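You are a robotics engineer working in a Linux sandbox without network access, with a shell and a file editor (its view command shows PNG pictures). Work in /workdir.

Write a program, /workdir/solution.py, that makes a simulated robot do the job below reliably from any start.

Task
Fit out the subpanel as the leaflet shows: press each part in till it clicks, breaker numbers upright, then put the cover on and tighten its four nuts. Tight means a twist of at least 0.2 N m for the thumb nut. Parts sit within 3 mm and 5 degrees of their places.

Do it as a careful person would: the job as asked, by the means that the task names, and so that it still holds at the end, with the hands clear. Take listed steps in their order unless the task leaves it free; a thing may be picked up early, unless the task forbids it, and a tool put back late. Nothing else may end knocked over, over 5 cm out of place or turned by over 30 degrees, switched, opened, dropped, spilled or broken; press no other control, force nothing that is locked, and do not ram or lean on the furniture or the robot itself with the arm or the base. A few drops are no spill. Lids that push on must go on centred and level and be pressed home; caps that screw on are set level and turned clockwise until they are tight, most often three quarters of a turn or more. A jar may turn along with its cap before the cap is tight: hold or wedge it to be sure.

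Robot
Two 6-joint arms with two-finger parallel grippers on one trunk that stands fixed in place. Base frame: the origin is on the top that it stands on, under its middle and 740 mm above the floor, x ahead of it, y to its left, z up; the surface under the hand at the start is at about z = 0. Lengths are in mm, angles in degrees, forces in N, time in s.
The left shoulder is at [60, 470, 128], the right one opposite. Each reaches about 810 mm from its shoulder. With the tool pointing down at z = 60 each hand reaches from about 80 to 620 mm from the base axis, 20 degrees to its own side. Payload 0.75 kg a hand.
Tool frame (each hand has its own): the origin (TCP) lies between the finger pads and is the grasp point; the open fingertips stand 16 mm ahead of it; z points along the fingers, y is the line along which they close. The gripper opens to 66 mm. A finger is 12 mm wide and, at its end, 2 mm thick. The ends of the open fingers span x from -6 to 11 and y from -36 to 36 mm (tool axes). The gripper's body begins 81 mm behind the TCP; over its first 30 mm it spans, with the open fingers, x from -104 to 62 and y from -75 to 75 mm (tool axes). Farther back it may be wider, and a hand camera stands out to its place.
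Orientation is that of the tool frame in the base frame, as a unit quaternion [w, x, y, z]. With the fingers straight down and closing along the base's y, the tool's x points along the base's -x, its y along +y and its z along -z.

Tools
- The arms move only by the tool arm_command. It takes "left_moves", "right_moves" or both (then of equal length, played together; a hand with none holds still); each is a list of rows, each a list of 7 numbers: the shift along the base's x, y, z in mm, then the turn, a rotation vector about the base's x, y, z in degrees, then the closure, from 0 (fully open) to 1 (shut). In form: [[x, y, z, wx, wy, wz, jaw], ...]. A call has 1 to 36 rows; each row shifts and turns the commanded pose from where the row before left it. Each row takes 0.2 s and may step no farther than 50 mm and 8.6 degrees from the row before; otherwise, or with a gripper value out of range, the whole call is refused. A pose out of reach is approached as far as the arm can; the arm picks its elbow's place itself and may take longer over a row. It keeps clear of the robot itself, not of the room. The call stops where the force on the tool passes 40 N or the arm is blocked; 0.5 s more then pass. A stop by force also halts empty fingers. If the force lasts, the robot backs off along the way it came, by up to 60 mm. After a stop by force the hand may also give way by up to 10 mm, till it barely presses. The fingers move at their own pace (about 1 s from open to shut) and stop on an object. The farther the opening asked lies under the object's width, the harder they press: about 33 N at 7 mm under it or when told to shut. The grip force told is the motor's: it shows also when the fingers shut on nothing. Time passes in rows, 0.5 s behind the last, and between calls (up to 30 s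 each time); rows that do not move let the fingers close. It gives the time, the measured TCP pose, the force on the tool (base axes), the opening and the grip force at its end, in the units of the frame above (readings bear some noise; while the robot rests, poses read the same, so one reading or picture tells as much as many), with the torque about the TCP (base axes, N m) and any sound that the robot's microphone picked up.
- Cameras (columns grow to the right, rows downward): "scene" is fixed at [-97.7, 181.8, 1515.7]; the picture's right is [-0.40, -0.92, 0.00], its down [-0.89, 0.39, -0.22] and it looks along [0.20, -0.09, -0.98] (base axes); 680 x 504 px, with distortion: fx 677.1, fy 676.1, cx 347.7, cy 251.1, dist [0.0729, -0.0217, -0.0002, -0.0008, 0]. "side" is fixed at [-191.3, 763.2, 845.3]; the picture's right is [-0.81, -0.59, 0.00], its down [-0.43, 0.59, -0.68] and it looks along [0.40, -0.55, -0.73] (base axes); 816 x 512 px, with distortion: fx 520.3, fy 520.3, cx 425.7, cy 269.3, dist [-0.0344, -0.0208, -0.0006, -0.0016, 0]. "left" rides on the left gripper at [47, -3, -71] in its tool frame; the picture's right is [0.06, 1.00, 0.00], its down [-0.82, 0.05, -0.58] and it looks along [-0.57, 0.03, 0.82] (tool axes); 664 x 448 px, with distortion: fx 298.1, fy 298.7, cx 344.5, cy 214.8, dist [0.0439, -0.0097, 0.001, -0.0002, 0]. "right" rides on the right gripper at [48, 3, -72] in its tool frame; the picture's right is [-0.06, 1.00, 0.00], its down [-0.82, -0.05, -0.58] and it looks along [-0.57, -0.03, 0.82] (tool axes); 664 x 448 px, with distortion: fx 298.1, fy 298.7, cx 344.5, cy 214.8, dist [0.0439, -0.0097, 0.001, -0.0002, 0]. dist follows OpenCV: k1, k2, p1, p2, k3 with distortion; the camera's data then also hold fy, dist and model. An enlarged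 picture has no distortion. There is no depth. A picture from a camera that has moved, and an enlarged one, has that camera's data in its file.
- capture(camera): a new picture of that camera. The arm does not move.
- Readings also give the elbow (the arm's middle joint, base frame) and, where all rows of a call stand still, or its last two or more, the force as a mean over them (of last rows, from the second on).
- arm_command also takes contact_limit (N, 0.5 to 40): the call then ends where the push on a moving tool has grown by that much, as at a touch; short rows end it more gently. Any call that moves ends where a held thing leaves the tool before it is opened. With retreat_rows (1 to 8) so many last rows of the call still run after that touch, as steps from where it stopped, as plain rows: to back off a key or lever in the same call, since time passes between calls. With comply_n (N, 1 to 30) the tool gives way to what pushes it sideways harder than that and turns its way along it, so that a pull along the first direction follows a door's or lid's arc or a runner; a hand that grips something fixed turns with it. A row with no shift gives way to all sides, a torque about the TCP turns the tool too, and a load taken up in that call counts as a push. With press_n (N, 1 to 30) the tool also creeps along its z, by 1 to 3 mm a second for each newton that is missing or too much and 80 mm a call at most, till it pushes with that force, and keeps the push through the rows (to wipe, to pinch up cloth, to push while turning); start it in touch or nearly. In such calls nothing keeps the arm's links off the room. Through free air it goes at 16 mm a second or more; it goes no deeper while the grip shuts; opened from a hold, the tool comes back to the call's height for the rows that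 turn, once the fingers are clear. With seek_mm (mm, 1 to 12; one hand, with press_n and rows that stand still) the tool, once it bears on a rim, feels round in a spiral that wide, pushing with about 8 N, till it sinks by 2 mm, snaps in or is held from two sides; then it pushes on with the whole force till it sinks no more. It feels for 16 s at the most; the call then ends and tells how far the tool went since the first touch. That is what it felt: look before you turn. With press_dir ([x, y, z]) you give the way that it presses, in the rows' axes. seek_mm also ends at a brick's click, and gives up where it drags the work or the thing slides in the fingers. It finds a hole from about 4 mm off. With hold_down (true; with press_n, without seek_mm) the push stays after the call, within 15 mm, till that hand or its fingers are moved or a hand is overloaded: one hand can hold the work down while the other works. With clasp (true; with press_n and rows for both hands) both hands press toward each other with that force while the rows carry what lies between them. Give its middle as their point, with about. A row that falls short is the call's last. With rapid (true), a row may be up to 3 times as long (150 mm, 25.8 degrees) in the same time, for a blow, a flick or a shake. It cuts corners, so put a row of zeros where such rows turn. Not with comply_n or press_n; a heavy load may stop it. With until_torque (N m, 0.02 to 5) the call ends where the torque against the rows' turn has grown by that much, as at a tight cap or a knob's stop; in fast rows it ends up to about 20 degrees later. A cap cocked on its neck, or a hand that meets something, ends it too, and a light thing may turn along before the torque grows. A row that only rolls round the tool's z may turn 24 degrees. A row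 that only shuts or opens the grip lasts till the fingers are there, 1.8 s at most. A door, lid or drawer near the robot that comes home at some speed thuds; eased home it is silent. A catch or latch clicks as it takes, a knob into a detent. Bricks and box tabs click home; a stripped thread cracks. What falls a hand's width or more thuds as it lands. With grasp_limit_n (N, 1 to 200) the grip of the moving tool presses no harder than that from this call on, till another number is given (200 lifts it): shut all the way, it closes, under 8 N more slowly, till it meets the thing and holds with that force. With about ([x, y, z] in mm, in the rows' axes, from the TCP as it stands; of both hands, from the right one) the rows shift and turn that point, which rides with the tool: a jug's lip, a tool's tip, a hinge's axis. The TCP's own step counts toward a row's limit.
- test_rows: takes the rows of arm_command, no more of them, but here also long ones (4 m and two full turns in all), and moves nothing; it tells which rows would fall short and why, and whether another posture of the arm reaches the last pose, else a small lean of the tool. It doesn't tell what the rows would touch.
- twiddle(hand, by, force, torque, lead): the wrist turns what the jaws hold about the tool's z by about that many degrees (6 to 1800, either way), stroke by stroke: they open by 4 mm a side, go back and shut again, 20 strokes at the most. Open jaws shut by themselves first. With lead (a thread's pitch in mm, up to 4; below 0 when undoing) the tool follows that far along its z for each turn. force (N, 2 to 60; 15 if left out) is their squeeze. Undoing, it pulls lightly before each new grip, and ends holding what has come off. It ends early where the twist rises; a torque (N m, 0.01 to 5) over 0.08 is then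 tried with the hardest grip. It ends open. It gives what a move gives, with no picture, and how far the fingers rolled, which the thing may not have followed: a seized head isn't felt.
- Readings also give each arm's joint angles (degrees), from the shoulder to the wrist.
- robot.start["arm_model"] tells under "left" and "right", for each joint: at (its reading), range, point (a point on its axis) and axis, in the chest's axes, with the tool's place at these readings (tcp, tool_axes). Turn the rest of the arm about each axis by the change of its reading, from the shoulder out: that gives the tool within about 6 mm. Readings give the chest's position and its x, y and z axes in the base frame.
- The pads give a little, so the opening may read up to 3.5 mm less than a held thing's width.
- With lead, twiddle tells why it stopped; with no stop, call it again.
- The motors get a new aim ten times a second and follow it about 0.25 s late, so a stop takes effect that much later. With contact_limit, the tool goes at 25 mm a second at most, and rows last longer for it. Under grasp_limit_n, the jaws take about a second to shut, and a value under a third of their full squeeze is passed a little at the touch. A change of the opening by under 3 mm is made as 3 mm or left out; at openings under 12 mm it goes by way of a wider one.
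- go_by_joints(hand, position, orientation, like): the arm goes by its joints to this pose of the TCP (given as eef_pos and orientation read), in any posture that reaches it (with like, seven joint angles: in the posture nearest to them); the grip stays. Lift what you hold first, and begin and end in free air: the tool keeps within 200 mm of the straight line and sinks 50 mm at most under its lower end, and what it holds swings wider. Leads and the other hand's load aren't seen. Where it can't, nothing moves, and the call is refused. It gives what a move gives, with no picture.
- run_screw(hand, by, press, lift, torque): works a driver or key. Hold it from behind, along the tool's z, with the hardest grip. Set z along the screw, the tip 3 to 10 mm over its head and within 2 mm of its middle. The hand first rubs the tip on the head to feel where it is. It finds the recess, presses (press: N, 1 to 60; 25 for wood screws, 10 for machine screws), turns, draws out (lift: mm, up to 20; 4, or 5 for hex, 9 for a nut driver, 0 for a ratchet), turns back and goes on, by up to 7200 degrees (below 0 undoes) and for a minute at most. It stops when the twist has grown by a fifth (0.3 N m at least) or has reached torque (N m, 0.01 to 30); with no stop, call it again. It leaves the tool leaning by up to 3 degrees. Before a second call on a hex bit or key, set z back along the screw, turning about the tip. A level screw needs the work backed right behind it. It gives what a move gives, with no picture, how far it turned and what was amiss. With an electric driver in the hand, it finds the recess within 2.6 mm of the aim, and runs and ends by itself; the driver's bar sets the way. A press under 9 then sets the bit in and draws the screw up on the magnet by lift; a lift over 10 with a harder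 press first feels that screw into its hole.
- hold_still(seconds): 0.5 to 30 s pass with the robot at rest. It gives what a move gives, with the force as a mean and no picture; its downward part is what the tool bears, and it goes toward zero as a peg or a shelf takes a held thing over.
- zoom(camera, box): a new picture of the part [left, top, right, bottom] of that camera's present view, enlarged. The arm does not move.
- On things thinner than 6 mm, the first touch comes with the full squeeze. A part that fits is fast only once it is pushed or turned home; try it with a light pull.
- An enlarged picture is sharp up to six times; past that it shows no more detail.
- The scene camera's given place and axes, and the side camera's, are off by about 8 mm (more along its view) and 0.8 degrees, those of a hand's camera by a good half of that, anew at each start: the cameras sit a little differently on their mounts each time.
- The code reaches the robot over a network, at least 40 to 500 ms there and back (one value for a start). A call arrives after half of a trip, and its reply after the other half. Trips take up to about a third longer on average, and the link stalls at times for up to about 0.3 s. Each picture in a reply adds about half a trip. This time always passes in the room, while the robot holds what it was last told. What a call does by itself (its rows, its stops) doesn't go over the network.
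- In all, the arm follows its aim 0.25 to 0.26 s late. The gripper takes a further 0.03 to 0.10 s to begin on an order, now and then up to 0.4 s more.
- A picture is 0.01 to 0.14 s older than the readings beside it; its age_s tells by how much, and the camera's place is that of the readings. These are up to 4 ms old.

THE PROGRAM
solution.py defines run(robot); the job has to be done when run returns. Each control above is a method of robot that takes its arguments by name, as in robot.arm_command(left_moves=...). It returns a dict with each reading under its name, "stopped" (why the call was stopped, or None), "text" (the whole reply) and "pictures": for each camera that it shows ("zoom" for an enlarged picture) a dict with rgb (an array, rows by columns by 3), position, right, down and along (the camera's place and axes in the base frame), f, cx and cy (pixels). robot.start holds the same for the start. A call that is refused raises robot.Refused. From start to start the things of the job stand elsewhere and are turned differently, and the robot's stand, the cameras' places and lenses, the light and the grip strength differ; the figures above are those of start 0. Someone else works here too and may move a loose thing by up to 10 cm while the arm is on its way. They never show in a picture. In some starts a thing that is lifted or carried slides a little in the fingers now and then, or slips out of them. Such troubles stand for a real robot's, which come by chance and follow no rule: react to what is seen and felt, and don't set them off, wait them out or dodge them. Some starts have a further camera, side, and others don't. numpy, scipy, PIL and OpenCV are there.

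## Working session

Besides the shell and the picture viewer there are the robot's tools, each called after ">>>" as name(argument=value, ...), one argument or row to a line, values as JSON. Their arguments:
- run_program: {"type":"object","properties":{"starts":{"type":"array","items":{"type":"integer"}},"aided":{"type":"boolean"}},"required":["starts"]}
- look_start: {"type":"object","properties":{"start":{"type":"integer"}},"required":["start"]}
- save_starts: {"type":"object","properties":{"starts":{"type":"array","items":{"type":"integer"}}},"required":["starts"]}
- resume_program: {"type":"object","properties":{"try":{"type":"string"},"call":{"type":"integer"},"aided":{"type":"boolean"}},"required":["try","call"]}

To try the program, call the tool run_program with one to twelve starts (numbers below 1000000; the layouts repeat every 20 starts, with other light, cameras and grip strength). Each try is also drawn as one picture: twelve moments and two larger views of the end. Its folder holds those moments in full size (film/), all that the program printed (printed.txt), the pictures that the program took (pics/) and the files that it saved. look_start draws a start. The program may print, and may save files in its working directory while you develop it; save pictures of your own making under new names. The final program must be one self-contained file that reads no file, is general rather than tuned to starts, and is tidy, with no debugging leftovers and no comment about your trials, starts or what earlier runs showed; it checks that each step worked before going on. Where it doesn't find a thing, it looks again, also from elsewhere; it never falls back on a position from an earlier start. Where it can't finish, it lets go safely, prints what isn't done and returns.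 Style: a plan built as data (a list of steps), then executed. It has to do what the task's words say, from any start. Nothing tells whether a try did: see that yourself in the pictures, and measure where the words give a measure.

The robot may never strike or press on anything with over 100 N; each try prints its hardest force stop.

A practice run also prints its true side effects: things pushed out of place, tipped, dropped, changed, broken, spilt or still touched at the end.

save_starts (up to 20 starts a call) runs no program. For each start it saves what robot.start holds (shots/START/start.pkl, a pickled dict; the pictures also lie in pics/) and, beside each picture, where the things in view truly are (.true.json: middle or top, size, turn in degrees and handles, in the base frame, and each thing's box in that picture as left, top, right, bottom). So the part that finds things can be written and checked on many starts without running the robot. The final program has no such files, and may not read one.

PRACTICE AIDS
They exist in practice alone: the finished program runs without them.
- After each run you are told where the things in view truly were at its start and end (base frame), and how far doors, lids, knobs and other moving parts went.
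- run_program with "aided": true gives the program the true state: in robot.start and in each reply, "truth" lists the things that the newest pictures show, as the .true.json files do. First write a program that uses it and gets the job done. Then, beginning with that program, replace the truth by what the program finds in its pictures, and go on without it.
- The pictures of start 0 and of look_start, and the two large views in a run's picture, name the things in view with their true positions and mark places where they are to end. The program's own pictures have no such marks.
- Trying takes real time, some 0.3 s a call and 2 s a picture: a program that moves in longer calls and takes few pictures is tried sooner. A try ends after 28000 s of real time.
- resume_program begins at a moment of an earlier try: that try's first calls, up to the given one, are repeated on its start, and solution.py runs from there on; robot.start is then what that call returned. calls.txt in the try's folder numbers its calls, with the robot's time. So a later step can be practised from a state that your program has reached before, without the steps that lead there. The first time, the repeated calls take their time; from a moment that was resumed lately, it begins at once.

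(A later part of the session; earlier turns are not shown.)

```bash
cd /workdir; cat src/c_find.py
```

```text
# ---------------------------------------------------------------- finding things

@lru_cache(None)
def top_view(kind):
    """The kind seen from above: the size of a cell, and for each height and colour the cells that show it."""
    points = kind.shape.points
    cell = max(2.0, np.ptp(points[:, :2], axis=0).max() / 50)
    n = int(np.linalg.norm(points[:, :2], axis=1).max() / cell) + 4
    x, y = (a.ravel() for a in np.mgrid[-n:n + 1, -n:n + 1] * cell)
    eye = np.array([0.01, 0.01, 1e4])
    depth, solid, _ = kind.shape.cast(eye, unit(np.c_[x, y, 0 * x] - eye))
    hit = np.isfinite(depth)
    keys = np.c_[np.round((eye[2] - depth[hit]) / (2 * cell)) * 2 * cell, kind.shape.colours[solid[hit]]]
    patches = []
    for key in np.unique(keys, axis=0):
        mask = np.zeros(len(x), np.float32)
        mask[hit] = (keys == key).all(1)
        if mask.sum() > 0.03 * hit.sum():
            patches.append((key[0], tone(key[1:]), mask.reshape(2 * n + 1, -1)))
    return cell, patches


def alike(tones, expected):
    """How like the expected tones the seen ones are, from 0 to 1."""
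    spread = (0.45, 0.2, 0.25) + np.abs(expected) * (0, 0.35, 0.35)
    return np.exp(-(((tones - expected) / spread) ** 2).sum(-1)).astype(np.float32)


def resembles(picture, points, expected):
    pixels = picture.pixels(points)
    return picture.inside(pixels) * alike(sample(picture.tones(1.2), pixels) - picture.tint, expected)


def suspects(pictures, kind, yaws):
    """The places on the table whose colours look most like the kind from above."""
    cell, patches = top_view(kind)
    n = len(patches[0][2]) // 2
    x, y = np.meshgrid(*(np.arange(low - n * cell, high + n * cell, cell) for low, high in TABLE.T), indexing="ij")
    whole = sum(mask for _, _, mask in patches)
    ring = cv2.dilate(whole, np.ones((7, 7))) - cv2.dilate(whole, np.ones((3, 3)))
    layers = []
    for z, colour, mask in patches:
        points = np.stack([x, y, z + 0 * x], -1)
        layer = np.max([resembles(picture, points, colour) for picture in pictures], 0)
        layer[~pictures[0].inside(pictures[0].pixels(points))] = 0.6 * (kind is LEAFLET)  # its top may be out of view
        share = np.sqrt(mask.sum()) / sum(np.sqrt(m.sum()) for _, _, m in patches)
        layers.append((layer, share * (mask / mask.sum() - 0.7 * ring / ring.sum())))
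    scores = np.array([sum(cv2.filter2D(layer, -1, cv2.warpAffine(mask, spin, mask.shape)) for layer, mask in layers)
                       for spin in (cv2.getRotationMatrix2D((n, n), yaw, 1) for yaw in yaws)])
    best = scores.max(0) * within(TABLE, np.dstack([x, y]))
    peaks = np.argwhere((best == cv2.dilate(best, np.ones((9, 9)))) & (best > 0.1))
    peaks = sorted(map(tuple, peaks), key=lambda p: -best[p])[:25]
    return [level(x[p], y[p], yaws[scores[:, p[0], p[1]].argmax()]) for p in peaks]


def measure(pictures, kind, T, spread, others=(), reaches=(8, 5, 3, 2), pivot=None):
    """Fits a thing that is near the pose T to the pictures: its pose and the share of its edges that are seen.
    spread is how far it may be off; without a pivot, along and about the base's axes through its middle."""
    pivot = inv(T) @ pose(apply(T, kind.shape.centre)) if pivot is None else pivot
    plain = fit(pictures, kind.shape, T, spread, others, reaches, pivot)[:2]
    if plain[1] > 0.7 or (kind.shape.glaring.tops == kind.shape.tops).all():
        return plain
    glaring = fit(pictures, kind.shape.glaring, T, spread, [(shape.glaring, U) for shape, U in others], reaches, pivot)[:2]
    return max(plain, glaring, key=lambda trial: trial[1])


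def slid(picture, kind, T, reach, others):
    """The pose, shifted level by up to reach mm to where the thing's edges agree best with the picture."""
    middle = apply(T, kind.shape.centre)
    ray = apply(sweep(picture, kind.shape, T, reach * picture.scale(T), others), kind.shape.centre) - picture.eye
    return shifted(T, *(picture.eye + ray * (middle - picture.eye)[2] / ray[2] - middle))


def footprint(shape, T):
    return cv2.convexHull(apply(T, shape.points)[:, :2].astype(np.float32))


def overlaps(shape, T, others):
    mine = footprint(shape, T)
    return any(cv2.intersectConvexConvex(mine, footprint(*other))[0] > 0.25 * cv2.contourArea(mine) for other in others)


def hue_match(picture, kind, T, others=()):
    """How well the colours of the thing's faces agree with the picture, from 0 to 1."""
    shape = kind.shape
    points, normals, solids = apply(T, shape.skin[0]), shape.skin[1] @ T[:3, :3].T, shape.skin[2]
    facing = (normals * unit(picture.eye - points)).sum(1) * picture.shows(points, [(shape, T), *others])
    likeness = np.max([resembles(picture, points, look.tones(solids, normals[:, 2])) for look in (shape, shape.glaring)], 0)
    matches, weights = [0.0], [1e-3]
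    for colour in np.unique(shape.colours, axis=0):
        mine = (shape.colours[solids] == colour).all(1) & (facing > 0.4)
        if mine.sum() > 3:
            matches.append(np.percentile(likeness[mine], 70))
            weights.append(np.sqrt(mine.sum()) * (0.2 + np.linalg.norm(tone(colour)[1:])))
    return np.average(matches, weights=weights)


def on_wood(picture, kind, T, others):
    """The share of a thing's surroundings in the picture that looks like the table, or like one of the others."""
    outline, scale = cv2.convexHull(picture.pixels(apply(T, kind.shape.points)).astype(np.float32))[:, 0], picture.scale(T)
    outward = np.array([(np.cos(a), np.sin(a)) for a in np.radians(range(0, 360, 10))])
    ring = outline[(outward @ outline.T).argmax(1)] + 7 * scale * outward
    ring = ring[picture.inside(ring) & np.isinf(trace(others, picture.eye, picture.rays(ring))[0])]
    yellowness = (sample(picture.tones(1.2), ring) - picture.tint - tone(WOOD))[:, 2] if len(ring) else np.zeros(1)
    return np.mean(np.abs(yellowness) < 0.12)


def in_view(picture, kind, T, others=()):
    """The share of a thing that lies in the picture and behind none of the others."""
    return picture.shows(apply(T, kind.shape.points[::len(kind.shape.points) // 60 + 1]), others).mean()


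def best_view(pictures, kind, T):
    return max(pictures, key=lambda picture: in_view(picture, kind, T) * picture.scale(T) ** 0.4)


def find(pictures, kind, others=(), count=1):
    """Up to count things of the kind that stand on the table, as (score, pose), the surest first."""
    step = 4 if top_view(kind)[0] > 2 else 12
    yaws = np.arange(-40, 41, step) if kind.faces_robot else np.arange(0, kind.period or 1, step)
    guesses = (T for T in suspects(pictures, kind, yaws)
               if not overlaps(kind.shape, T, others) and in_view(best_view(pictures, kind, T), kind, T, others) > 0.45)
    trials, found = [], []
    for guess in islice(guesses, count + 3):
        picture = best_view(pictures, kind, guess)
        first = int(np.clip(3 * top_view(kind)[0] * picture.scale(guess), 5, 24))
        for flip in (0, 180) if kind.period == 360 and not kind.faces_robot else (0,):
            T, score = measure([picture], kind, guess @ level(0, 0, flip), (10, 10, 1.5, 0.5, 0.5, 10), others,
                               (first, first * 2 // 3, 5, 3, 2, 2))
            score *= 1 if kind.faces_robot or kind is COVER else min(1.2 * on_wood(picture, kind, T, others), 1) ** 2
            trials.append((score * hue_match(picture, kind, T, others), level(T[0, 3], T[1, 3], yaw_of(T))))
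    for score, T in sorted(trials, key=lambda trial: -trial[0]):
        if not overlaps(kind.shape, T, [*others, *((kind.shape, place) for _, place in found)]):
            found.append((score, T))
    return found[:count]


class Survey:
    """Tells, for every second pixel of a picture, how well a scene explains it. If there is an earlier picture
    of the same view, with the scene as it was then, it stands in for the scene wherever that is unchanged."""

    def __init__(self, picture, scene, earlier=None, then=()):
        seen = picture.tones(1.2)[::2, ::2]
        self.picture, self.scene, self.seen = picture, scene, seen - picture.tint
        self.rays = picture.rays(np.indices(seen.shape[:2])[::-1].transpose(1, 2, 0) * 2.0)
        depth, expected = trace(scene + picture.hand, picture.eye, self.rays.reshape(-1, 3))
        self.depth = np.minimum(depth.reshape(seen.shape[:2]), picture.eye[2] / np.maximum(-self.rays[..., 2], 0.05))
        self.explained = cv2.dilate(alike(self.seen, expected.reshape(seen.shape)), np.ones((3, 3)))
        high = (picture.eye[2] + self.rays[..., 2] * self.depth > 140).astype(np.uint8)
        self.open = cv2.dilate(high, np.ones((9, 9) if picture.hand else (3, 3))) == 0
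        if earlier:
            moved = ~np.isclose(trace(then, picture.eye, self.rays.reshape(-1, 3))[0], depth).reshape(seen.shape[:2])
            change = seen - earlier.tones(1.2)[::2, ::2]
            same = np.exp(-(((change - np.median(change, axis=(0, 1))) / 0.1) ** 2).sum(-1))
            self.explained = np.where(cv2.dilate(moved.astype(np.uint8), np.ones((7, 7))), self.explained,
                                      np.maximum(same, 0.5 * self.explained))

    def cells(self, pixels):
        return np.moveaxis(np.clip(pixels[..., ::-1] / 2 + 0.5, 0, np.array(self.depth.shape) - 1).astype(int), -1, 0)

    def confirms(self, kind, T):
        """Whether the picture looks as it should where it shows a thing of the scene."""
        points = apply(T, kind.shape.skin[0])
        points = points[self.picture.shows(points, self.scene)]
        return len(points) < 20 or sample(self.explained, self.picture.pixels(points) / 2).mean() > 0.55

    @lru_cache(4)
    def evidence(self, kind):
        """For each pixel and each solid of the kind: how much better that solid explains it than the scene does."""
        solids = np.arange(len(kind.shape.colours))
        likeness = np.max([alike(self.seen[:, :, None], look.tones(solids, 0 * solids + upward))
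                           for look, upward in ((kind.shape, 0.2), (kind.shape, 1), (kind.shape.glaring, 1))], 0)
        return np.log((likeness + 0.12) / (self.explained[..., None] + 0.12)).astype(np.float32)

    def support(self, kind, turns, middles):
        """The evidence for each of many poses of a thing that is not in the scene, given as turns about its middle."""
        points, normals, solids = kind.shape.skin
        cloud = middles[..., None, :] + (points - kind.shape.centre) @ turns.swapaxes(-1, -2)
        pixels, toward = self.picture.pixels(cloud), unit(self.picture.eye - middles)
        row, column = self.cells(pixels)
        shown = self.picture.inside(pixels) & (np.linalg.norm(cloud - self.picture.eye, axis=-1) < self.depth[row, column] + 4)
        facing = np.maximum((toward[..., None, :] @ turns @ normals.T)[..., 0, :], 0)
        return (shown * facing * self.evidence(kind)[row, column, solids]).mean(-1)

    def strangers(self, kind):
        """The patches on the table that the scene does not explain and that have the kind's colours: (strength, place)."""
        places = self.picture.eye + self.rays * (self.depth - kind.shape.size[2] / 3)[..., None]
        size = kind.shape.radius * self.picture.focal[0] / np.median(self.depth) / 2
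        large = np.bincount(kind.shape.skin[2], minlength=len(kind.shape.colours)) > 40
        strength = self.open * within(TABLE, places) * np.maximum(self.evidence(kind)[..., large].max(-1), 0)
        strength = cv2.GaussianBlur(strength, (0, 0), 0.45 * size, borderType=cv2.BORDER_CONSTANT)
        peaks = (strength == cv2.dilate(strength, np.ones((int(size) + 3,) * 2))) & (strength > 0.15)
        return list(zip(strength[peaks], places[peaks]))


def resting_poses(surveys, kind, place, flat, count):
    """The likeliest poses of a thing that lies on the scene near the place, flat or leaning. From each face down
    and each turn, random steps climb toward a pose that covers the evidence and lies low."""
    shape, random = kind.shape, np.random.default_rng(0)
    inner = (shape.skin[0] - shape.centre)[::2]
    relief = Relief(surveys[0].scene, place + 3 * shape.radius * np.array([[-1], [1]]))
    faces = [(0, 0, 0), (90, 0, 0), (180, 0, 0), (-90, 0, 0), (0, 90, 0), (0, -90, 0)]
    faces = faces[:1] if kind is COVER else faces if kind.period == 360 else faces[:3] + faces[5:] * bool(kind.period)
    turns = np.array([turn(0, 0, yaw) @ turn(face) for face in faces for yaw in range(0, 360, 45)])
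    middles, rows = np.tile(place, (len(turns), 1)), np.arange(len(turns))
    for spread in np.geomspace(1, 0.07, 16):
        steps = random.normal(size=(len(turns), 20, 6)) * spread * np.r_[[0.35 * shape.radius] * 3, 14, 14, 20]
        steps[:, 0], steps[:, :20 if flat else 7, 3:5] = 0, 0
        turns = Rotation.from_rotvec(steps[..., 3:].reshape(-1, 3), degrees=True).as_matrix().reshape(-1, 20, 3, 3) @ turns[:, None]
        middles = middles[:, None] + steps[..., :3]
        middles[..., 2] += relief.lift(middles[:, :, None] + inner @ turns.swapaxes(2, 3) * (0.85, 0.85, 1))
        merits = np.mean([survey.support(kind, turns, middles) for survey in surveys], 0) - 0.03 * middles[..., 2] / shape.radius
        best = merits.argmax(1)
        turns, middles, merits = turns[rows, best], middles[rows, best], merits[rows, best]
    return distinct(kind, [pose(middles[i], turns[i]) @ pose(-shape.centre) for i in np.argsort(-merits)])[:count]


def differ(kind, A, B):
    """Whether two poses of a thing are clearly not the same."""
    marks = np.eye(3)[0 if kind.period else 2:] * kind.shape.radius + kind.shape.centre
    twins = [B, B @ level(0, 0, 180)] if kind.period == 180 else [B]
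    return all(np.abs(apply(A, marks) - apply(twin, marks)).max() > 0.35 * kind.shape.radius for twin in twins)


def distinct(kind, poses):
    kept = []
    for T in poses:
        kept += [T] * all(differ(kind, T, other) for other in kept)
    return kept


def sharpened(pictures, kind, guesses, others):
    """The best of these rough poses of a large thing, moved onto its edges."""
    trials = []
    for T in guesses:
        picture = best_view(pictures, kind, T)
        trials.append(measure([picture], kind, slid(picture, kind, T, 25, others), (15, 15, 10, 8, 8, 10), others,
                              (24, 24, 16, 12, 8, 5, 3, 2)))
    return [T for T, _ in sorted(trials, key=lambda trial: -trial[1])[:3]]


def laid_flat(kind, T, others):
    """The pose nearest to T in which a thing lies with a face, or a round one with its flank, on what is under it."""
    faces = [*np.eye(3), *-np.eye(3)] if kind.period else [(0, 0, 1), (0, 0, -1), unit(T[2, :3] * (1, 1, 0))]
    up, middle = T[:3, :3] @ max(faces, key=lambda face: T[2, :3] @ face), apply(T, kind.shape.centre)
    flat = pose(middle, Rotation.align_vectors([(0, 0, 1)], [up])[0].as_matrix()) @ pose(-middle) @ T
    inner = middle + (apply(flat, kind.shape.skin[0]) - middle) * (0.7, 0.7, 1)
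    return shifted(flat, 0, 0, Relief(others, inner).lift(inner))


def stray_edges(picture, kind, T, others):
    """The share of a thing's upper faces where the picture has an edge and the thing has none."""
    shape, tones = kind.shape, picture.tones(0.7)
    faces, edges = shape.skin[0][shape.skin[1] @ T[2, :3] > 0.9], shape.outline(apply(inv(T), picture.eye))[0]
    faces, edges = (picture.pixels(points[picture.shows(points, [(shape, T), *others])]) for points in (apply(T, faces), apply(T, edges)))
    faces = faces[np.linalg.norm(faces[:, None] - edges, axis=-1).min(1, initial=9) > 3.5]
    if not len(faces):
        return 0.0
    steps = [np.linalg.norm(sample(tones, faces + by) - sample(tones, faces - by), axis=-1) for by in 1.5 * np.eye(2)]
    return np.sum(np.hypot(*steps) > 0.07) / (len(faces) + 15)


def unrest(kind, T, others):
    """How far a thing would drop from a pose, by falling and by toppling a little."""
    middle = apply(T, kind.shape.centre)
    tilts = np.array([turn(8 * x, 8 * y, 0) for x, y in product((0, 1, -1), repeat=2)])
    cloud = middle + (apply(T, kind.shape.points) - middle) @ tilts.swapaxes(1, 2) * (0.95, 0.95, 1)
    lifts = Relief(others, cloud.reshape(-1, 3)).lift(cloud)
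    return max(-lifts[0], 0), lifts[0] - lifts.min()


def identify(pictures, kind, guesses, others):
    """How a thing lies that is near these guesses, from close pictures of it: (merit, pose), the best first."""
    surveys, middle, trials = [Survey(picture, others) for picture in pictures], pose(kind.shape.centre), []
    place = apply(guesses[0], kind.shape.centre)
    if kind is not COVER:
        guesses = [*guesses[:3], *resting_poses(surveys, kind, place, True, 9), *resting_poses(surveys, kind, place, False, 4)]
    options = []
    for T in guesses:
        flat = laid_flat(kind, T, others)
        T = measure(pictures, kind, T, (6, 6, 6, 10, 10, 10), others, (18, 12, 8, 5, 3, 2))[0]
        options.append((T, 0))
        if kind is COVER: flat = laid_flat(kind, T, others)
        if np.abs(gap(T @ middle, flat @ middle)[2]) < 0.8 * kind.shape.radius:
            fits = [measure([picture], kind, flat, (4, 4, 0.1, 0.1, 0.1, 8), others, (12, 8, 5, 3))[0] for picture in pictures]
            x, y, *_, yaw = np.median([gap(flat @ middle, U @ middle) for U in fits], axis=0)
            options.append((pose(apply(flat, kind.shape.centre)) @ level(x, y, yaw) @ pose(rotation=flat[:3, :3]) @ inv(middle), 1))
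    for T, flat in options:
        if all(shape is not kind.shape or np.linalg.norm(apply(T, shape.centre) - apply(U, shape.centre)) > 12 for shape, U in others):
            score = np.mean([measure([picture], kind, T, (1, 1, 0.5, 0.1, 0.1, 0.3), others, (6, 4, 3, 2))[1] for picture in pictures])
            hue = np.mean([hue_match(picture, kind, T, others) for picture in pictures])
            support = np.mean([survey.support(kind, T[:3, :3], apply(T, kind.shape.centre)) for survey in surveys])
            stray = np.mean([stray_edges(picture, kind, T, others) for picture in pictures])
            trials.append((T, flat, score, hue, support, stray, *unrest(kind, T, others)))
    return trials
```

```bash
cd /workdir; cat src/f_job.py
```

```text
# ---------------------------------------------------------------- the job

CRUISE = 185.0
TIGHT = 0.27  # N m
STOCK = {COVER: 1, LEAFLET: 1, DOUBLE_BREAKER: 1, RED_BREAKER: 3, BLUE_BREAKER: 2, YELLOW_BREAKER: 1,
         GROUND_BAR: 1, BUSHING: 3, LUG_COVER: 2, NEUTRAL_BAR: 1, NUT: 4}
VIEWPOINTS = [(-20, 60, 210, -30, (0, 0)), (-60, 110, 140, -80, (0, 8)), (20, 100, 130, -130, (10, 0)),
              (10, 60, 150, -175, (-10, -8)), (-20, 30, 130, -90, (-12, 0)), (-70, 60, 135, -20, (10, 10)),
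              (-10, 30, 140, 30, (0, -10))]  # over the panel, for the left hand: x, y, z, turn, lean


@dataclass
class Load:
    """A thing in a hand."""
    thing: Thing
    hold: Hold
    held: np.ndarray  # its pose in the tool's frame
    clicks: int  # that the arm had heard before
    bias: np.ndarray = field(default_factory=lambda: np.eye(4))  # how far off the camera's fit of that pose lies
    score: float = 0.0  # of that fit
    rims: list = field(default_factory=list)  # the offsets from its seat at which it did not go in

    @property
    def arm(self):
        return self.hold.arm

    @property
    def pose(self):
        return self.arm.tool @ self.held

    @property
    def point(self):
        return self.held[:3, 3]

    @property
    def clicked(self):
        return self.arm.clicks > self.clicks

    @property
    def offset(self):
        """The offset from its seat at which it is now likeliest to go in."""
        spots = np.mgrid[-4:4.1:0.25, -4:4.1:0.25].reshape(2, -1).T
        chances = [1 - 0.45 * np.exp(-((spots - rim) ** 2).sum(1) / 2) for rim in self.rims]
        return spots[np.prod([np.exp(-(spots ** 2).sum(1) / 4), *chances], axis=0).argmax()]

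    def tool_for(self, place, *shift):
        return shifted(place @ inv(self.held), *(shift or (0, 0, 0)))

    def seen(self, picture, others, spread):
        """The thing's pose in the tool's frame as the picture has it, and the share of its edges seen. spread is
        along and about the pads' own axes: across, along the closing line and down."""
        closing, down = self.hold.grasp[:3, 1], -self.hold.pose[2, :3]
        pads = pose(apply(self.hold.grasp, PADS), square([np.cross(closing, down), closing, down]))
        T, score = measure([picture], self.thing.kind, self.pose @ self.bias, spread, others, (14, 10, 6, 4, 3, 2), pads)
        return inv(self.arm.tool) @ T, score


class Job:
    def __init__(self, robot):
        self.robot, self.arms = robot, [Arm(robot, "left"), Arm(robot, "right")]
        self.things, self.panel, self.load = [], None, None
        self.placed, self.misses = {}, []
        self.scene_fix, self.first_pictures, self.first_scene = np.eye(4), [], []
        columns = [(*arm.chain.shoulder[:2], radius, 0, top, BLACK, 0) for arm in self.arms
                   for radius, top in ((108, 22), (68, 200))]
        mast = np.array([(x - 0.34 * (z - 110), y, z) for z in (110, 600) for y in (-38, 38) for x in (-38, 38)])
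        self.frame = [(Shape([(mast, BLACK, 0)], columns + [(0, 0, 54, 0, 58, GREY, 0), (0, 0, 45, 0, 135, BLACK, 0)], 10), np.eye(4))]

    def scene(self, but=None):
        return [(thing.kind.shape, thing.pose) for thing in self.things if thing is not but and not thing.lost]

    def ways(self, thing):
        return Ways(thing, self.arms, self.scene(thing) + self.frame, self.misses)

    def park(self, arm, far=False):
        spot = level(60, 730 * arm.sign, 90 * arm.sign, 330) if far else level(330, 500 * arm.sign, 0, 280)
        arm.travel(spot @ DOWN, 280)

    def use(self, arm):
        for other in self.arms:
            if other is not arm and other.sign * other.tool[1, 3] < 400:
                self.park(other)

    # -------- getting ready

    def overview(self):
        """The scene camera's whole view and enlarged parts of it, with the arms out of the way."""
        for arm in self.arms:
            arm.jaw = OPEN
            self.park(arm)
            self.park(arm, far=True)
        whole = Picture(self.robot.capture(camera="scene")["pictures"]["scene"])
        points = whole.pixels(np.array([(x, y, 30) for x, y in product(*np.linspace(*TABLE, 20).T)]))
        pictures, size = [whole], whole.size / 2.6
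        for corner in np.mgrid[0:1:3j, 0:1:3j].reshape(2, -1).T * (whole.size - size):
            if (np.abs(points - corner - size / 2) < 0.4 * size).all(1).any():
                reply = self.robot.zoom(camera="scene", box=np.r_[corner, corner + size].round().astype(int).tolist())
                pictures.append(Picture(reply["pictures"]["zoom"]))
        for picture in pictures:
            picture.place = self.scene_fix @ picture.place
        for arm in self.arms:
            self.park(arm)
        return pictures

    def align_scene(self, pictures):
        """Corrects the scene camera's given place so that it sees the panel where the hands do."""
        picture, true = best_view(pictures, PANEL, self.panel.pose), self.panel.pose
        T = sweep(picture, PANEL.shape, true, 0.035 * picture.focal[0], rolls=(-1.5, 0, 1.5))
        T, score, _ = fit([picture], PANEL.shape, T, (8, 8, 12, 0.8, 0.8, 0.8), pivot=inv(true) @ pose(picture.eye), prior=true)
        LOG("align", score, six(true @ inv(T)))  #DBG
        if score > 0.4:
            self.scene_fix = true @ inv(T) @ self.scene_fix
            for picture in pictures:
                picture.place = true @ inv(T) @ picture.place

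    def view_panel(self, arm, reach):
        """A view of the panel for calibrating the arm, or None."""
        picture, others = arm.look(), self.scene(self.panel)
        T = sweep(picture, PANEL.shape, self.panel.pose, reach, others, (-6, -3, 0, 3, 6))
        T, score, covariance = fit([picture], PANEL.shape, T, (20, 20, 20, 5, 5, 5), others, (16, 12, 8, 5, 3, 2))
        LOG("view", arm.side, round(score, 2), six(T))  #DBG
        return (arm, arm.q, inv(picture.place) @ T, covariance) if score > 0.5 else None

    def get_ready(self):
        """Finds the panel, calibrates both arms and their cameras on it, and takes stock of the parts."""
        backdrops, views = {}, []
        for arm in self.arms:
            arm.reset(shifted(arm.tool, 0, 0, 20))
            arm.travel(level(300, 380 * arm.sign, 0, 260) @ DOWN, 260)
            backdrops[arm] = [self.robot.start["pictures"][arm.side]["rgb"], arm.look().rgb]
        pictures = self.overview()
        self.things = [Thing(PANEL, T, True) for score, T in find(pictures, PANEL) if score > 0.2]
        if not self.things:
            raise Failed("the panel is not in sight")
        self.panel = self.things[0]
        for arm in self.arms:
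            for x, y, z, yaw, lean in VIEWPOINTS:
                place = level(x, y * arm.sign, yaw * arm.sign, z) @ pose(rotation=turn(lean[0] * arm.sign, lean[1], 0))
                arm.travel(arm.leaned(self.panel.pose @ place @ DOWN), 0)
                if arm in backdrops:
                    arm.find_mount(backdrops.pop(arm))
                first = not any(view[0] is arm for view in views)
                views += filter(None, [self.view_panel(arm, 90 if first else 45)])
                if first and views:
                    self.panel.pose = calibrate(self.arms, views, self.panel.pose)
            if sum(view[0] is arm for view in views) < 4:
                raise Failed(f"the {arm.side} camera does not show the panel well enough")
            self.panel.pose = calibrate(self.arms, views, self.panel.pose)
            self.park(arm)
        self.align_scene(pictures)
        self.take_stock(pictures)

    def take_stock(self, pictures):
        """Finds the things on the table, the plainest first. A part that does not show is noted as lost."""
        missing = dict(STOCK)
        for least, kind in product((0.45, 0.15), STOCK):
            found = find(pictures, kind, self.scene(), missing[kind]) if missing[kind] else []
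            LOG("stock", kind.name, [(round(float(s), 2), six(T)[[0, 1, 5]].round(1).tolist()) for s, T in found]) if found else 0  #DBG
            found = [Thing(kind, T, kind is LEAFLET) for score, T in found if score > least]
            self.things += found
            missing[kind] -= len(found)
        self.things += [Thing(kind, self.panel.pose, lost=True) for kind in STOCK if kind is not LEAFLET for _ in range(missing[kind])]
        self.first_pictures, self.first_scene = pictures, self.scene() + self.frame

    # -------- finding things again

    def close_views(self, point, others, most=3):
        """Pictures of a point among these other things, from different sides, by the nearer hand."""
        arm, views = min(self.arms, key=lambda arm: np.linalg.norm(arm.chain.shoulder - point)), {}
        ahead, back = np.degrees(np.arctan2(*(point - arm.chain.shoulder)[1::-1])), np.array([-25, 0, max(105, 135 - point[2])])
        for yaw, lean in product(range(-120, 121, 30), ((0, 0), (0, 20), (0, -20), (20, 0), (-20, 0))):
            view = arm.leaned(level(*point[:2], ahead + yaw, point[2]) @ DOWN @ pose(rotation=turn(*lean, 0)) @ pose(-back), back)
            view = shifted(view, 0, 0, max(120 - view[2, 3], 0))
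            eye = (view @ arm.mount)[:3, 3]
            if yaw not in views and trace(others, eye, unit(point - eye)[None])[0] > np.linalg.norm(point - eye) - 8 \
                    and arm.joints(view) is not None and room(view, OPEN, others) > 12:
                views[yaw] = view
        self.use(arm)
        arm.jaw, views, pictures = OPEN, list(views.values()), []
        for i in np.linspace(0, len(views) - 1, min(most, len(views))).round().astype(int):
            arm.travel(views[i], 0 if pictures else CRUISE)
            pictures.append(arm.look())
        return pictures

    def inspect(self, thing, guesses):
        """Looks closely whether a thing has about one of these poses, which are at one place; if so, notes its pose."""
        kind, others = thing.kind, self.scene(thing) + self.frame
        pictures = self.close_views(apply(guesses[0], kind.shape.centre), others)
        merit, score, T = identify(pictures, kind, guesses if pictures else [], others)
        thing.lost = merit < 0.48 and score < 0.7
        if not thing.lost:
            thing.pose = T
            thing.pose = level(*apply(T, (0, 0, kind.grip))[:2], yaw_of(T)) if thing.stands else T
            LOG("found", apply(T, kind.shape.centre), T[:3, 2], T[:3, 0], thing.stands)  #DBG
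        return not thing.lost

    def leads(self, thing, pictures):
        """Where a lost thing may be, the likeliest first; each lead is a list of poses at one place."""
        def strange(surveys, most):
            patches = sorted(((*patch, survey) for survey in surveys for patch in survey.strangers(kind)), key=lambda p: -p[0])
            fresh = (patch for patch in patches if all(np.linalg.norm(patch[1] - other) > kind.shape.radius for other in tried))
            for strength, place, survey in islice(fresh, most):
                tried.append(place)
                LOG("lead", kind.name, strength, place)  #DBG
                guesses = survey.resting_poses(kind, place)
                yield sharpened([survey.picture for survey in surveys], kind, guesses, scene) if kind is COVER else guesses

        kind, scene, tried = thing.kind, self.scene() + self.frame, []
        yield from strange([Survey(picture, scene, earlier, self.first_scene)
                            for picture, earlier in zip(pictures[1:], self.first_pictures[1:])], 3)
        yield [thing.pose]
        yield from ([T, T @ level(0, 0, 180)] for score, T in find(pictures, kind, self.scene(), 2) if score > 0.1)
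        spots = np.mgrid[60:600:165, -560:600:160, 80:81].reshape(3, -1).T
        for spot in sorted(spots, key=lambda spot: np.linalg.norm(spot - thing.pose[:3, 3])):
            yield from strange([Survey(picture, scene) for picture in self.close_views(spot, scene, 2)], 1)

    def look_again(self, needed):
        """Checks that the loose things are where they were, and searches for those that are not: once at least,
        and each time for the kind that is needed."""
        pictures = self.overview()
        surveys = {picture: Survey(picture, self.scene() + self.frame, earlier, self.first_scene)
                   for picture, earlier in zip(pictures, self.first_pictures)}
        for thing in self.things:
            if not thing.fitted and not thing.lost:
                thing.lost = not surveys[best_view(pictures, thing.kind, thing.pose)].confirms(thing.kind, thing.pose)
        LOG("lost", [thing.kind.name for thing in self.wanted(needed)])  #DBG
        for thing in sorted(self.wanted(needed), key=lambda thing: -thing.kind.shape.radius):
            thing.sought = not any(self.inspect(thing, guesses) for guesses in self.leads(thing, pictures))

    def wanted(self, needed):
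        return [thing for thing in self.things if thing.lost and (thing.kind is needed or not thing.sought)]

    def stand_up(self, thing):
        """Takes a thing from where it has fallen and stands it upright on a free place, in as many carries as that takes."""
        for _ in range(5):
            holds = self.ways(thing).righting(thing.pose)
            if not holds:
                thing.lost = True
                raise Failed(f"the fingers can't get at the {thing.kind.name}")
            LOG("righting", thing.kind.name, holds[0].arm.side, [(round(h.cost, 1), fallen(h.pose), h.width, h.tool[:3, 3].round(), h.tool[:3, 2]) for h in holds])  #DBG
            self.put_down(self.pick(thing, holds[0]), holds[1].pose)
            middle = pose(thing.kind.shape.centre)
            turns = [(0, 0, 0), (0, 0, 180), (180, 0, 0), (90, 0, 0), (-90, 0, 0)]
            if not self.inspect(thing, [thing.pose @ middle @ pose(rotation=turn(by)) @ inv(middle) for by in turns]):
                raise Failed(f"the {thing.kind.name} is not where it was put")
            if thing.stands:
                return
        raise Failed(f"the {thing.kind.name} does not stand up")

    def tidy_up(self, needed):
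        """Finds what is lost and stands up what has fallen. The cover is taken as it lies."""
        if self.wanted(needed):
            self.look_again(needed)
        fell = [thing for thing in self.things if not (thing.fitted or thing.lost or thing.stands or thing.kind is COVER)]
        for thing in sorted(fell, key=lambda thing: -apply(thing.pose, thing.kind.shape.centre)[2]):
            self.stand_up(thing)

    # -------- picking and putting down

    def spot(self, arm, thing):
        """Measures a thing that is to be picked with the hand's camera."""
        picture, kind, others, old = arm.look(), thing.kind, self.scene(thing), thing.pose
        spread = (8, 8, 0.7, 0.3, 0.3, 8 if kind.period or fallen(old) == 1 else 0.01)
        T, score = measure([picture], kind, old, spread, others, (18, 12, 8, 5, 3, 2))
        if score < 0.6:
            T, score = max((T, score), measure([picture], kind, slid(picture, kind, old, 15, others), spread, others,
< truncated lines 269-317 >
...ow far a thing may slide and turn between the pads."""
        return 3, 0.3, 3, 1, 6, 1 if kind.period else 0.01

    def check_load(self, load):
        """Looks whether the thing has slid in the fingers."""
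        seen, score = load.seen(load.arm.look(), self.scene(load.thing), self.play(load.thing.kind))
        held, points = seen @ inv(load.bias), load.thing.kind.shape.points
        moved = np.linalg.norm(apply(held, points) - apply(load.held, points), axis=1).max()
        LOG("hold", load.thing.kind.name, score, moved, six(inv(load.held) @ held))  #DBG
        if score > 0.45 and moved > np.interp(min(score, load.score), (0.6, 0.8), (3.6, 1.2)):
            load.held = held

    def carry(self, load, place, height):
        """Takes a load to this height over the place."""
        shape = load.thing.kind.shape
        load.arm.glide(load.tool_for(place, 0, 0, height), self.scene(load.thing),
                       [apply(load.held, shape.points[::3]), apply(load.held, shape.skin[0])])
        self.check_load(load)

    def put_down(self, load, place):
        arm, thing, points = load.arm, load.thing, load.thing.kind.shape.points
        self.carry(load, place, 20)
        for height, speed in ((7, 10), (-2, 5)):
            arm.slide(load.tool_for(place, 0, 0, height), speed=speed, free=False)
        height = apply(load.pose, points)[:, 2].min()
        LOG("put", six(load.pose), height, arm.force)  #DBG
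        if height > 1.5:
            arm.push(3, apply(load.held, thing.kind.shape.centre))
            height = apply(load.pose, points)[:, 2].min()
        arm.push(0, load.point)
        if height > 8:
            self.misses.append(load.tool_for(place))
            raise Failed(f"something lies where the {thing.kind.name} was to be put")
        middle = apply(place, thing.kind.shape.centre)
        thing.pose = level(*apply(load.pose, thing.kind.shape.centre)[:2], gap(place, load.pose)[5], middle[2]) @ pose(-middle) @ place
        arm.grip(load.hold.width + 12)
        self.load = None
        arm.rise(45, speed=20)

    def let_go(self):
        """Puts down what a hand still holds and takes both hands up. Returns whether that worked."""
        for _ in range(3):
            try:
                load = self.load
                if load and load.arm.holding:
                    load.arm.push(0, load.point)
                    load.arm.rise(25, speed=10, free=False)
                    ways = self.ways(load.thing)
                    tilts = sorted(stances(load.hold.grasp), key=lambda stance: (stance[1], abs(stance[0])))
                    self.put_down(load, next((end for tilt, _ in tilts for end in ways.landings(load.hold, tilt)), load.hold).pose)
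                elif load:
                    load.thing.pose, load.thing.lost, self.load = load.pose, True, None
                for arm in self.arms:
                    if arm.tool[2, 3] < CRUISE - 5:
                        arm.push(0, (0, 0, 0))
                        arm.grip(max(arm.jaw, arm.opening + 10))
                    if arm.tool[2, 3] < CRUISE - 5 or not arm.aim_known:
                        arm.rise(max(CRUISE - arm.tool[2, 3], 10), speed=20, free=False)
                return True
            except Failed as reason:
                print(f"while letting go: {reason}")
        return False

    def fetch(self, kind, seat):
        """Takes a thing of the kind into a hand that reaches the seat; returns it and the pose that it is to have."""
        things = [thing for thing in self.things if thing.kind is kind and not thing.fitted and not thing.lost]
        if not things:
            raise Failed(f"no {kind.name} in sight")
        for _ in range(4):
            hop = route([self.ways(thing) for thing in things], seat)
            if not hop:
                self.stand_up(things[0])
                continue
            thing, start, end, last = hop
            LOG("route", kind.name, start.arm.side, last, "tilt", np.degrees(np.arccos(-0.99999 * start.tool[2, 2])), start.cost, end.cost, six(start.pose)[[0, 1, 5]], six(end.pose)[[0, 1, 5]])  #DBG
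            load = self.pick(thing, start)
            if last:
                return load, end.pose
            self.put_down(load, end.pose)
            things = [thing]
        raise Failed(f"the {kind.name} can't be brought to its place")

    # -------- fitting

    def bring(self, step):
        """Brings a thing into the step's seat; returns the load and that seat."""
        load, seat = self.fetch(step.kind, self.panel.pose @ step.seat)
        self.carry(load, shifted(seat, *step.beside, 0), step.kind.entry + 20)
        if any(step.beside):
            load.arm.slide(load.tool_for(seat, *step.beside, step.kind.entry + 11), speed=10)
        self.lower_in(load, seat)
        return load, seat

    def leave(self, step, load, seat):
        load.thing.pose, load.thing.fitted = seat, True
        self.load, self.placed[step] = None, load

    def lower_in(self, load, seat):
        """Lowers a load into its seat. If it comes to sit on a rim, tries again round about."""
        arm, kind = load.arm, load.thing.kind
        within = (0.8, 0.8, 3, 0.6, 0.6, 0.25) if kind is COVER else (0.8, 0.8, 3, 1.2, 1.2, 0.8 if kind.period else 5)
        while len(load.rims) < 22:
            tool, offset = load.tool_for(seat), load.offset
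            if np.abs(gap(tool, arm.placed(arm.needed(tool)))).max() > 2.5 or room(tool, kind.width + 2, self.scene(load.thing)) < -1:
                raise Failed(f"the {kind.name} has slid too far in the fingers")
            arm.slide(load.tool_for(seat, *offset, kind.entry + 6), speed=8)
            arm.settle(load.tool_for(seat, *offset, kind.entry + 5), within, load.point, 4)
            above = gap(seat, load.pose)[:2]
            arm.slide(load.tool_for(seat, *offset, kind.entry - 3), speed=4, free=False)
            height = load.pose[2, 3] - seat[2, 3]
            for newtons in (4, 6, 8, 8, 8, 8):
                arm.push(newtons, load.point)
                before, height = height, load.pose[2, 3] - seat[2, 3]
                LOG("lower", newtons, gap(seat, load.pose), arm.force, offset)  #DBG
                if height < 1.5 or before - height < 0.5 and newtons == 8:
                    break
            if load.clicked or height + min(load.bias[2, 3], 0) < kind.sunk:
                return
            load.rims.append(above)
            self.back_out(load, seat)
        raise Failed(f"the {kind.name} does not go into its place")

    def back_out(self, load, seat):
        """Lifts a load off the rim of its seat."""
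        x, y, height = gap(seat, load.pose)[:3]
        load.rims.append((x, y))
        load.arm.push(0, load.point)
        load.arm.rise(load.thing.kind.entry + 14 - height, speed=8)
        self.check_load(load)

    @staticmethod
    def press(load, point, forces):
        """Presses harder and harder till the thing clicks or the hand slides down it; returns whether either happened."""
        arm, start, gain = load.arm, load.arm.tool[2, 3], 1.0
        for newtons in forces:
            if load.clicked or arm.tool[2, 3] < start - 4.5:
                break
            stopped = arm.push(gain * newtons, point)
            LOG("press", newtons, gain, arm.tool[2, 3] - start, arm.force, load.clicked)  #DBG
            if stopped:
                break
            gain = np.clip(gain * newtons / max(arm.force[2], 1), 0.75, 1.15)
        gave = arm.tool[2, 3] < start - 4.5
        arm.push(0, point)
        return load.clicked or gave

    def press_on_top(self, load):
        """Presses a thing that sits in its place with the fingertips."""
        arm, kind, tips = load.arm, load.thing.kind, pose((3.5, 0, TIP))
        on_top = pose(load.thing.pose[:3, 3] + (0, 0, kind.top), (load.thing.pose @ load.hold.grasp)[:3, :3]) @ inv(tips)
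        arm.travel(shifted(on_top, 0, 0, 16), 0 if np.linalg.norm(gap(arm.tool, on_top)[:2]) < 20 else CRUISE)
        arm.grip(kind.straddle)
        arm.slide(shifted(on_top, 0, 0, 9), speed=8)
        arm.settle(shifted(on_top, 0, 0, 8), (1.3, 1.3, 3, 3, 3, 5), tips[:3, 3], 3)
        arm.slide(shifted(on_top, 0, 0, -3), speed=4, free=False)
        self.press(load, tips[:3, 3], (20, 30, 37, 44))

    def press_in(self, step):
        """Sets a part in and presses till it clicks: with the holding fingers first, then on its top."""
        if step not in self.placed:
            load, seat = self.bring(step)
            for _ in range(2):
                if self.press(load, load.point, (19, 28, 35)):
                    break
                self.back_out(load, seat)
                self.lower_in(load, seat)
            self.leave(step, load, seat)
            load.arm.push(0, load.point)
            load.arm.grip(step.kind.width + 10)
        load = self.placed[step]
        for _ in range(2):
            if not load.clicked:
                self.press_on_top(load)
        load.arm.rise(45, speed=15)
        if not load.clicked:
            self.take_back(step)
            raise Failed(f"the {step.kind.name} did not click")

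    def take_back(self, step):
        """Counts a thing that has not taken in its place as loose again."""
        thing = self.placed.pop(step).thing
        thing.fitted, thing.lost = False, True

    def lay_on(self, step):
        load, seat = self.bring(step)
        self.leave(step, load, seat)
        load.arm.push(0, load.point)
        load.arm.grip(step.kind.width + 12)
        load.arm.rise(45, speed=15)

    # -------- nuts

    def free_spins(self, load, seat):
        """How far the hand can turn about the stud with its hold on the nut: clockwise and the other way."""
        ends, others = [], self.scene(load.thing) + self.frame
        for direction in (-10, 10):
            spin, roll = 0, load.arm.needed(seat @ load.hold.grasp)[5]
            while abs(spin) < 300:
                tools = [seat @ level(0, 0, spin + direction, z) @ load.hold.grasp for z in (0, NUT.entry)]
                readings = [load.arm.joints(tool) for tool in tools]
                if any(q is None or abs(q[5]) > 160 or abs(q[5] - roll) > 40 for q in readings) \
                        or room(tools[0], NUT.width + 12, others, False) < 3:
                    break
                spin, roll = spin + direction, readings[0][5]
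            ends.append(spin)
        return ends

    def swing(self, load, seat, start, end, height, sink=0.0, slow=False, **options):
        """Turns the hand about the stud from one spin to another, with the nut at this height over its seat."""
        shares = np.linspace(0, 1, int(abs(end - start) / 20) + 2)[1:]
        path = [load.arm.needed(seat @ level(0, 0, start + s * (end - start), height - s * sink) @ load.hold.grasp)
                for s in shares]
        return load.arm.follow(path, 20, spin=7.8 if slow or load.hold.grasp[2, 2] > -0.999 else 22, **options)

    def nut_height(self, step):
        """Measures how far over its seat a nut on its stud is."""
        load = self.placed[step]
        arm, seat, picture, others = load.arm, load.thing.pose, load.arm.look(), self.scene(load.thing)
        T, score = max((measure([picture], NUT, shifted(seat, 0, 0, height), (0.4, 0.4, 2, 0.1, 0.1, 0.01), others)
                        for height in (0.5, 3.5, 6.5)), key=lambda trial: trial[1])
        LOG("nut", score, gap(seat, T)[:3], "hand", gap(seat, arm.tool @ inv(load.hold.grasp))[:3])  #DBG
        if score < 0.35:
            if arm.tool[2, 3] > (seat @ load.hold.grasp)[2, 3] + 20:
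                self.take_back(step)
            raise Failed("the thumb nut does not show on its stud")
        return T[2, 3] - seat[2, 3]

    def start_nut(self, step):
        """Sets a nut on its stud and turns it till the thread holds it against a light pull."""
        load, seat = self.bring(step)
        arm = load.arm
        for _ in range(4):
            low = self.free_spins(load, seat)[0]
            arm.push(0, load.point)
            self.swing(load, seat, 0, low, load.pose[2, 3] - seat[2, 3], 1.5, free=False)
            seat, height = seat @ level(0, 0, low), load.pose[2, 3]
            arm.push(2, load.point, (0, 0, 1))
            LOG("pull", load.pose[2, 3] - height, arm.force)  #DBG
            if load.pose[2, 3] < height + 1.2:
                self.leave(step, load, seat)
                return arm.push(0, load.point)
            arm.rise(12, speed=8)
            seat = seat @ level(0, 0, self.free_spins(load, seat)[1] / 2)
            arm.travel(load.tool_for(seat, 0, 0, NUT.entry + 12), 0)
            self.check_load(load)
            self.lower_in(load, seat)
        raise Failed("the thumb nut does not take the thread")

    def screw_on(self, step):
        """Runs a nut down stroke by stroke. It is tight once it is down and a new stroke meets the twist at once."""
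        at_nut = step not in self.placed
        if at_nut:
            self.start_nut(step)
        load = self.placed[step]
        arm, seat, height, stops = load.arm, load.thing.pose, 7.0, 0
        low, high = self.free_spins(load, seat)
        LOG("spins", low, high)  #DBG
        stroke = min(high - low, 270)
        for count in range(int(3600 / max(stroke, 50))):
            if at_nut:
                arm.grip(NUT.width + 12)
                self.swing(load, seat, high - stroke if count else 0, high, height)
            else:
                above = seat @ level(0, 0, high, 28) @ load.hold.grasp
                self.use(arm)
                arm.jaw = NUT.width + 14
                arm.travel(above, 0 if np.linalg.norm(gap(arm.tool, above)[:2]) < 20 else CRUISE)
                arm.settle(above, (2, 2, 4, 3, 3, 9), (0, 0, TIP), 2)
            if not at_nut or count % round(270 / stroke) == 0:
                height = self.nut_height(step)
            hold = seat @ level(0, 0, high, height) @ load.hold.grasp
            if not at_nut:
                arm.slide(hold, speed=8)
            arm.settle(hold, (2, 2, 2, 3, 3, 9), (0, 0, TIP), 2)
            arm.grip(0)
            if not -4 < arm.opening - NUT.width < 3:
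                raise Failed("the fingers missed the thumb nut")
            sink = np.clip(height, 0, PITCH * stroke / 360)
            stopped = self.swing(load, seat, high, high - stroke, height, sink, height < 2, free=False, until_torque=TIGHT)
            turned = (20 - yaw_of(arm.tool @ inv(hold))) % 360 - 20
            LOG("stroke", count, height, turned, stopped, arm.reply[arm.side + "_moment"], arm.opening)  #DBG
            height, at_nut, stops = height - sink, not stopped, stops + bool(stopped)
            if stopped:
                arm.grip(NUT.width + 14)
                arm.rise(28, speed=12)
                if "torque" in stopped and turned < 70 and self.nut_height(step) < 2.5:
                    return arm.rise(30)
            if stops == 5:
                break
        raise Failed("the thumb nut does not get tight")
```

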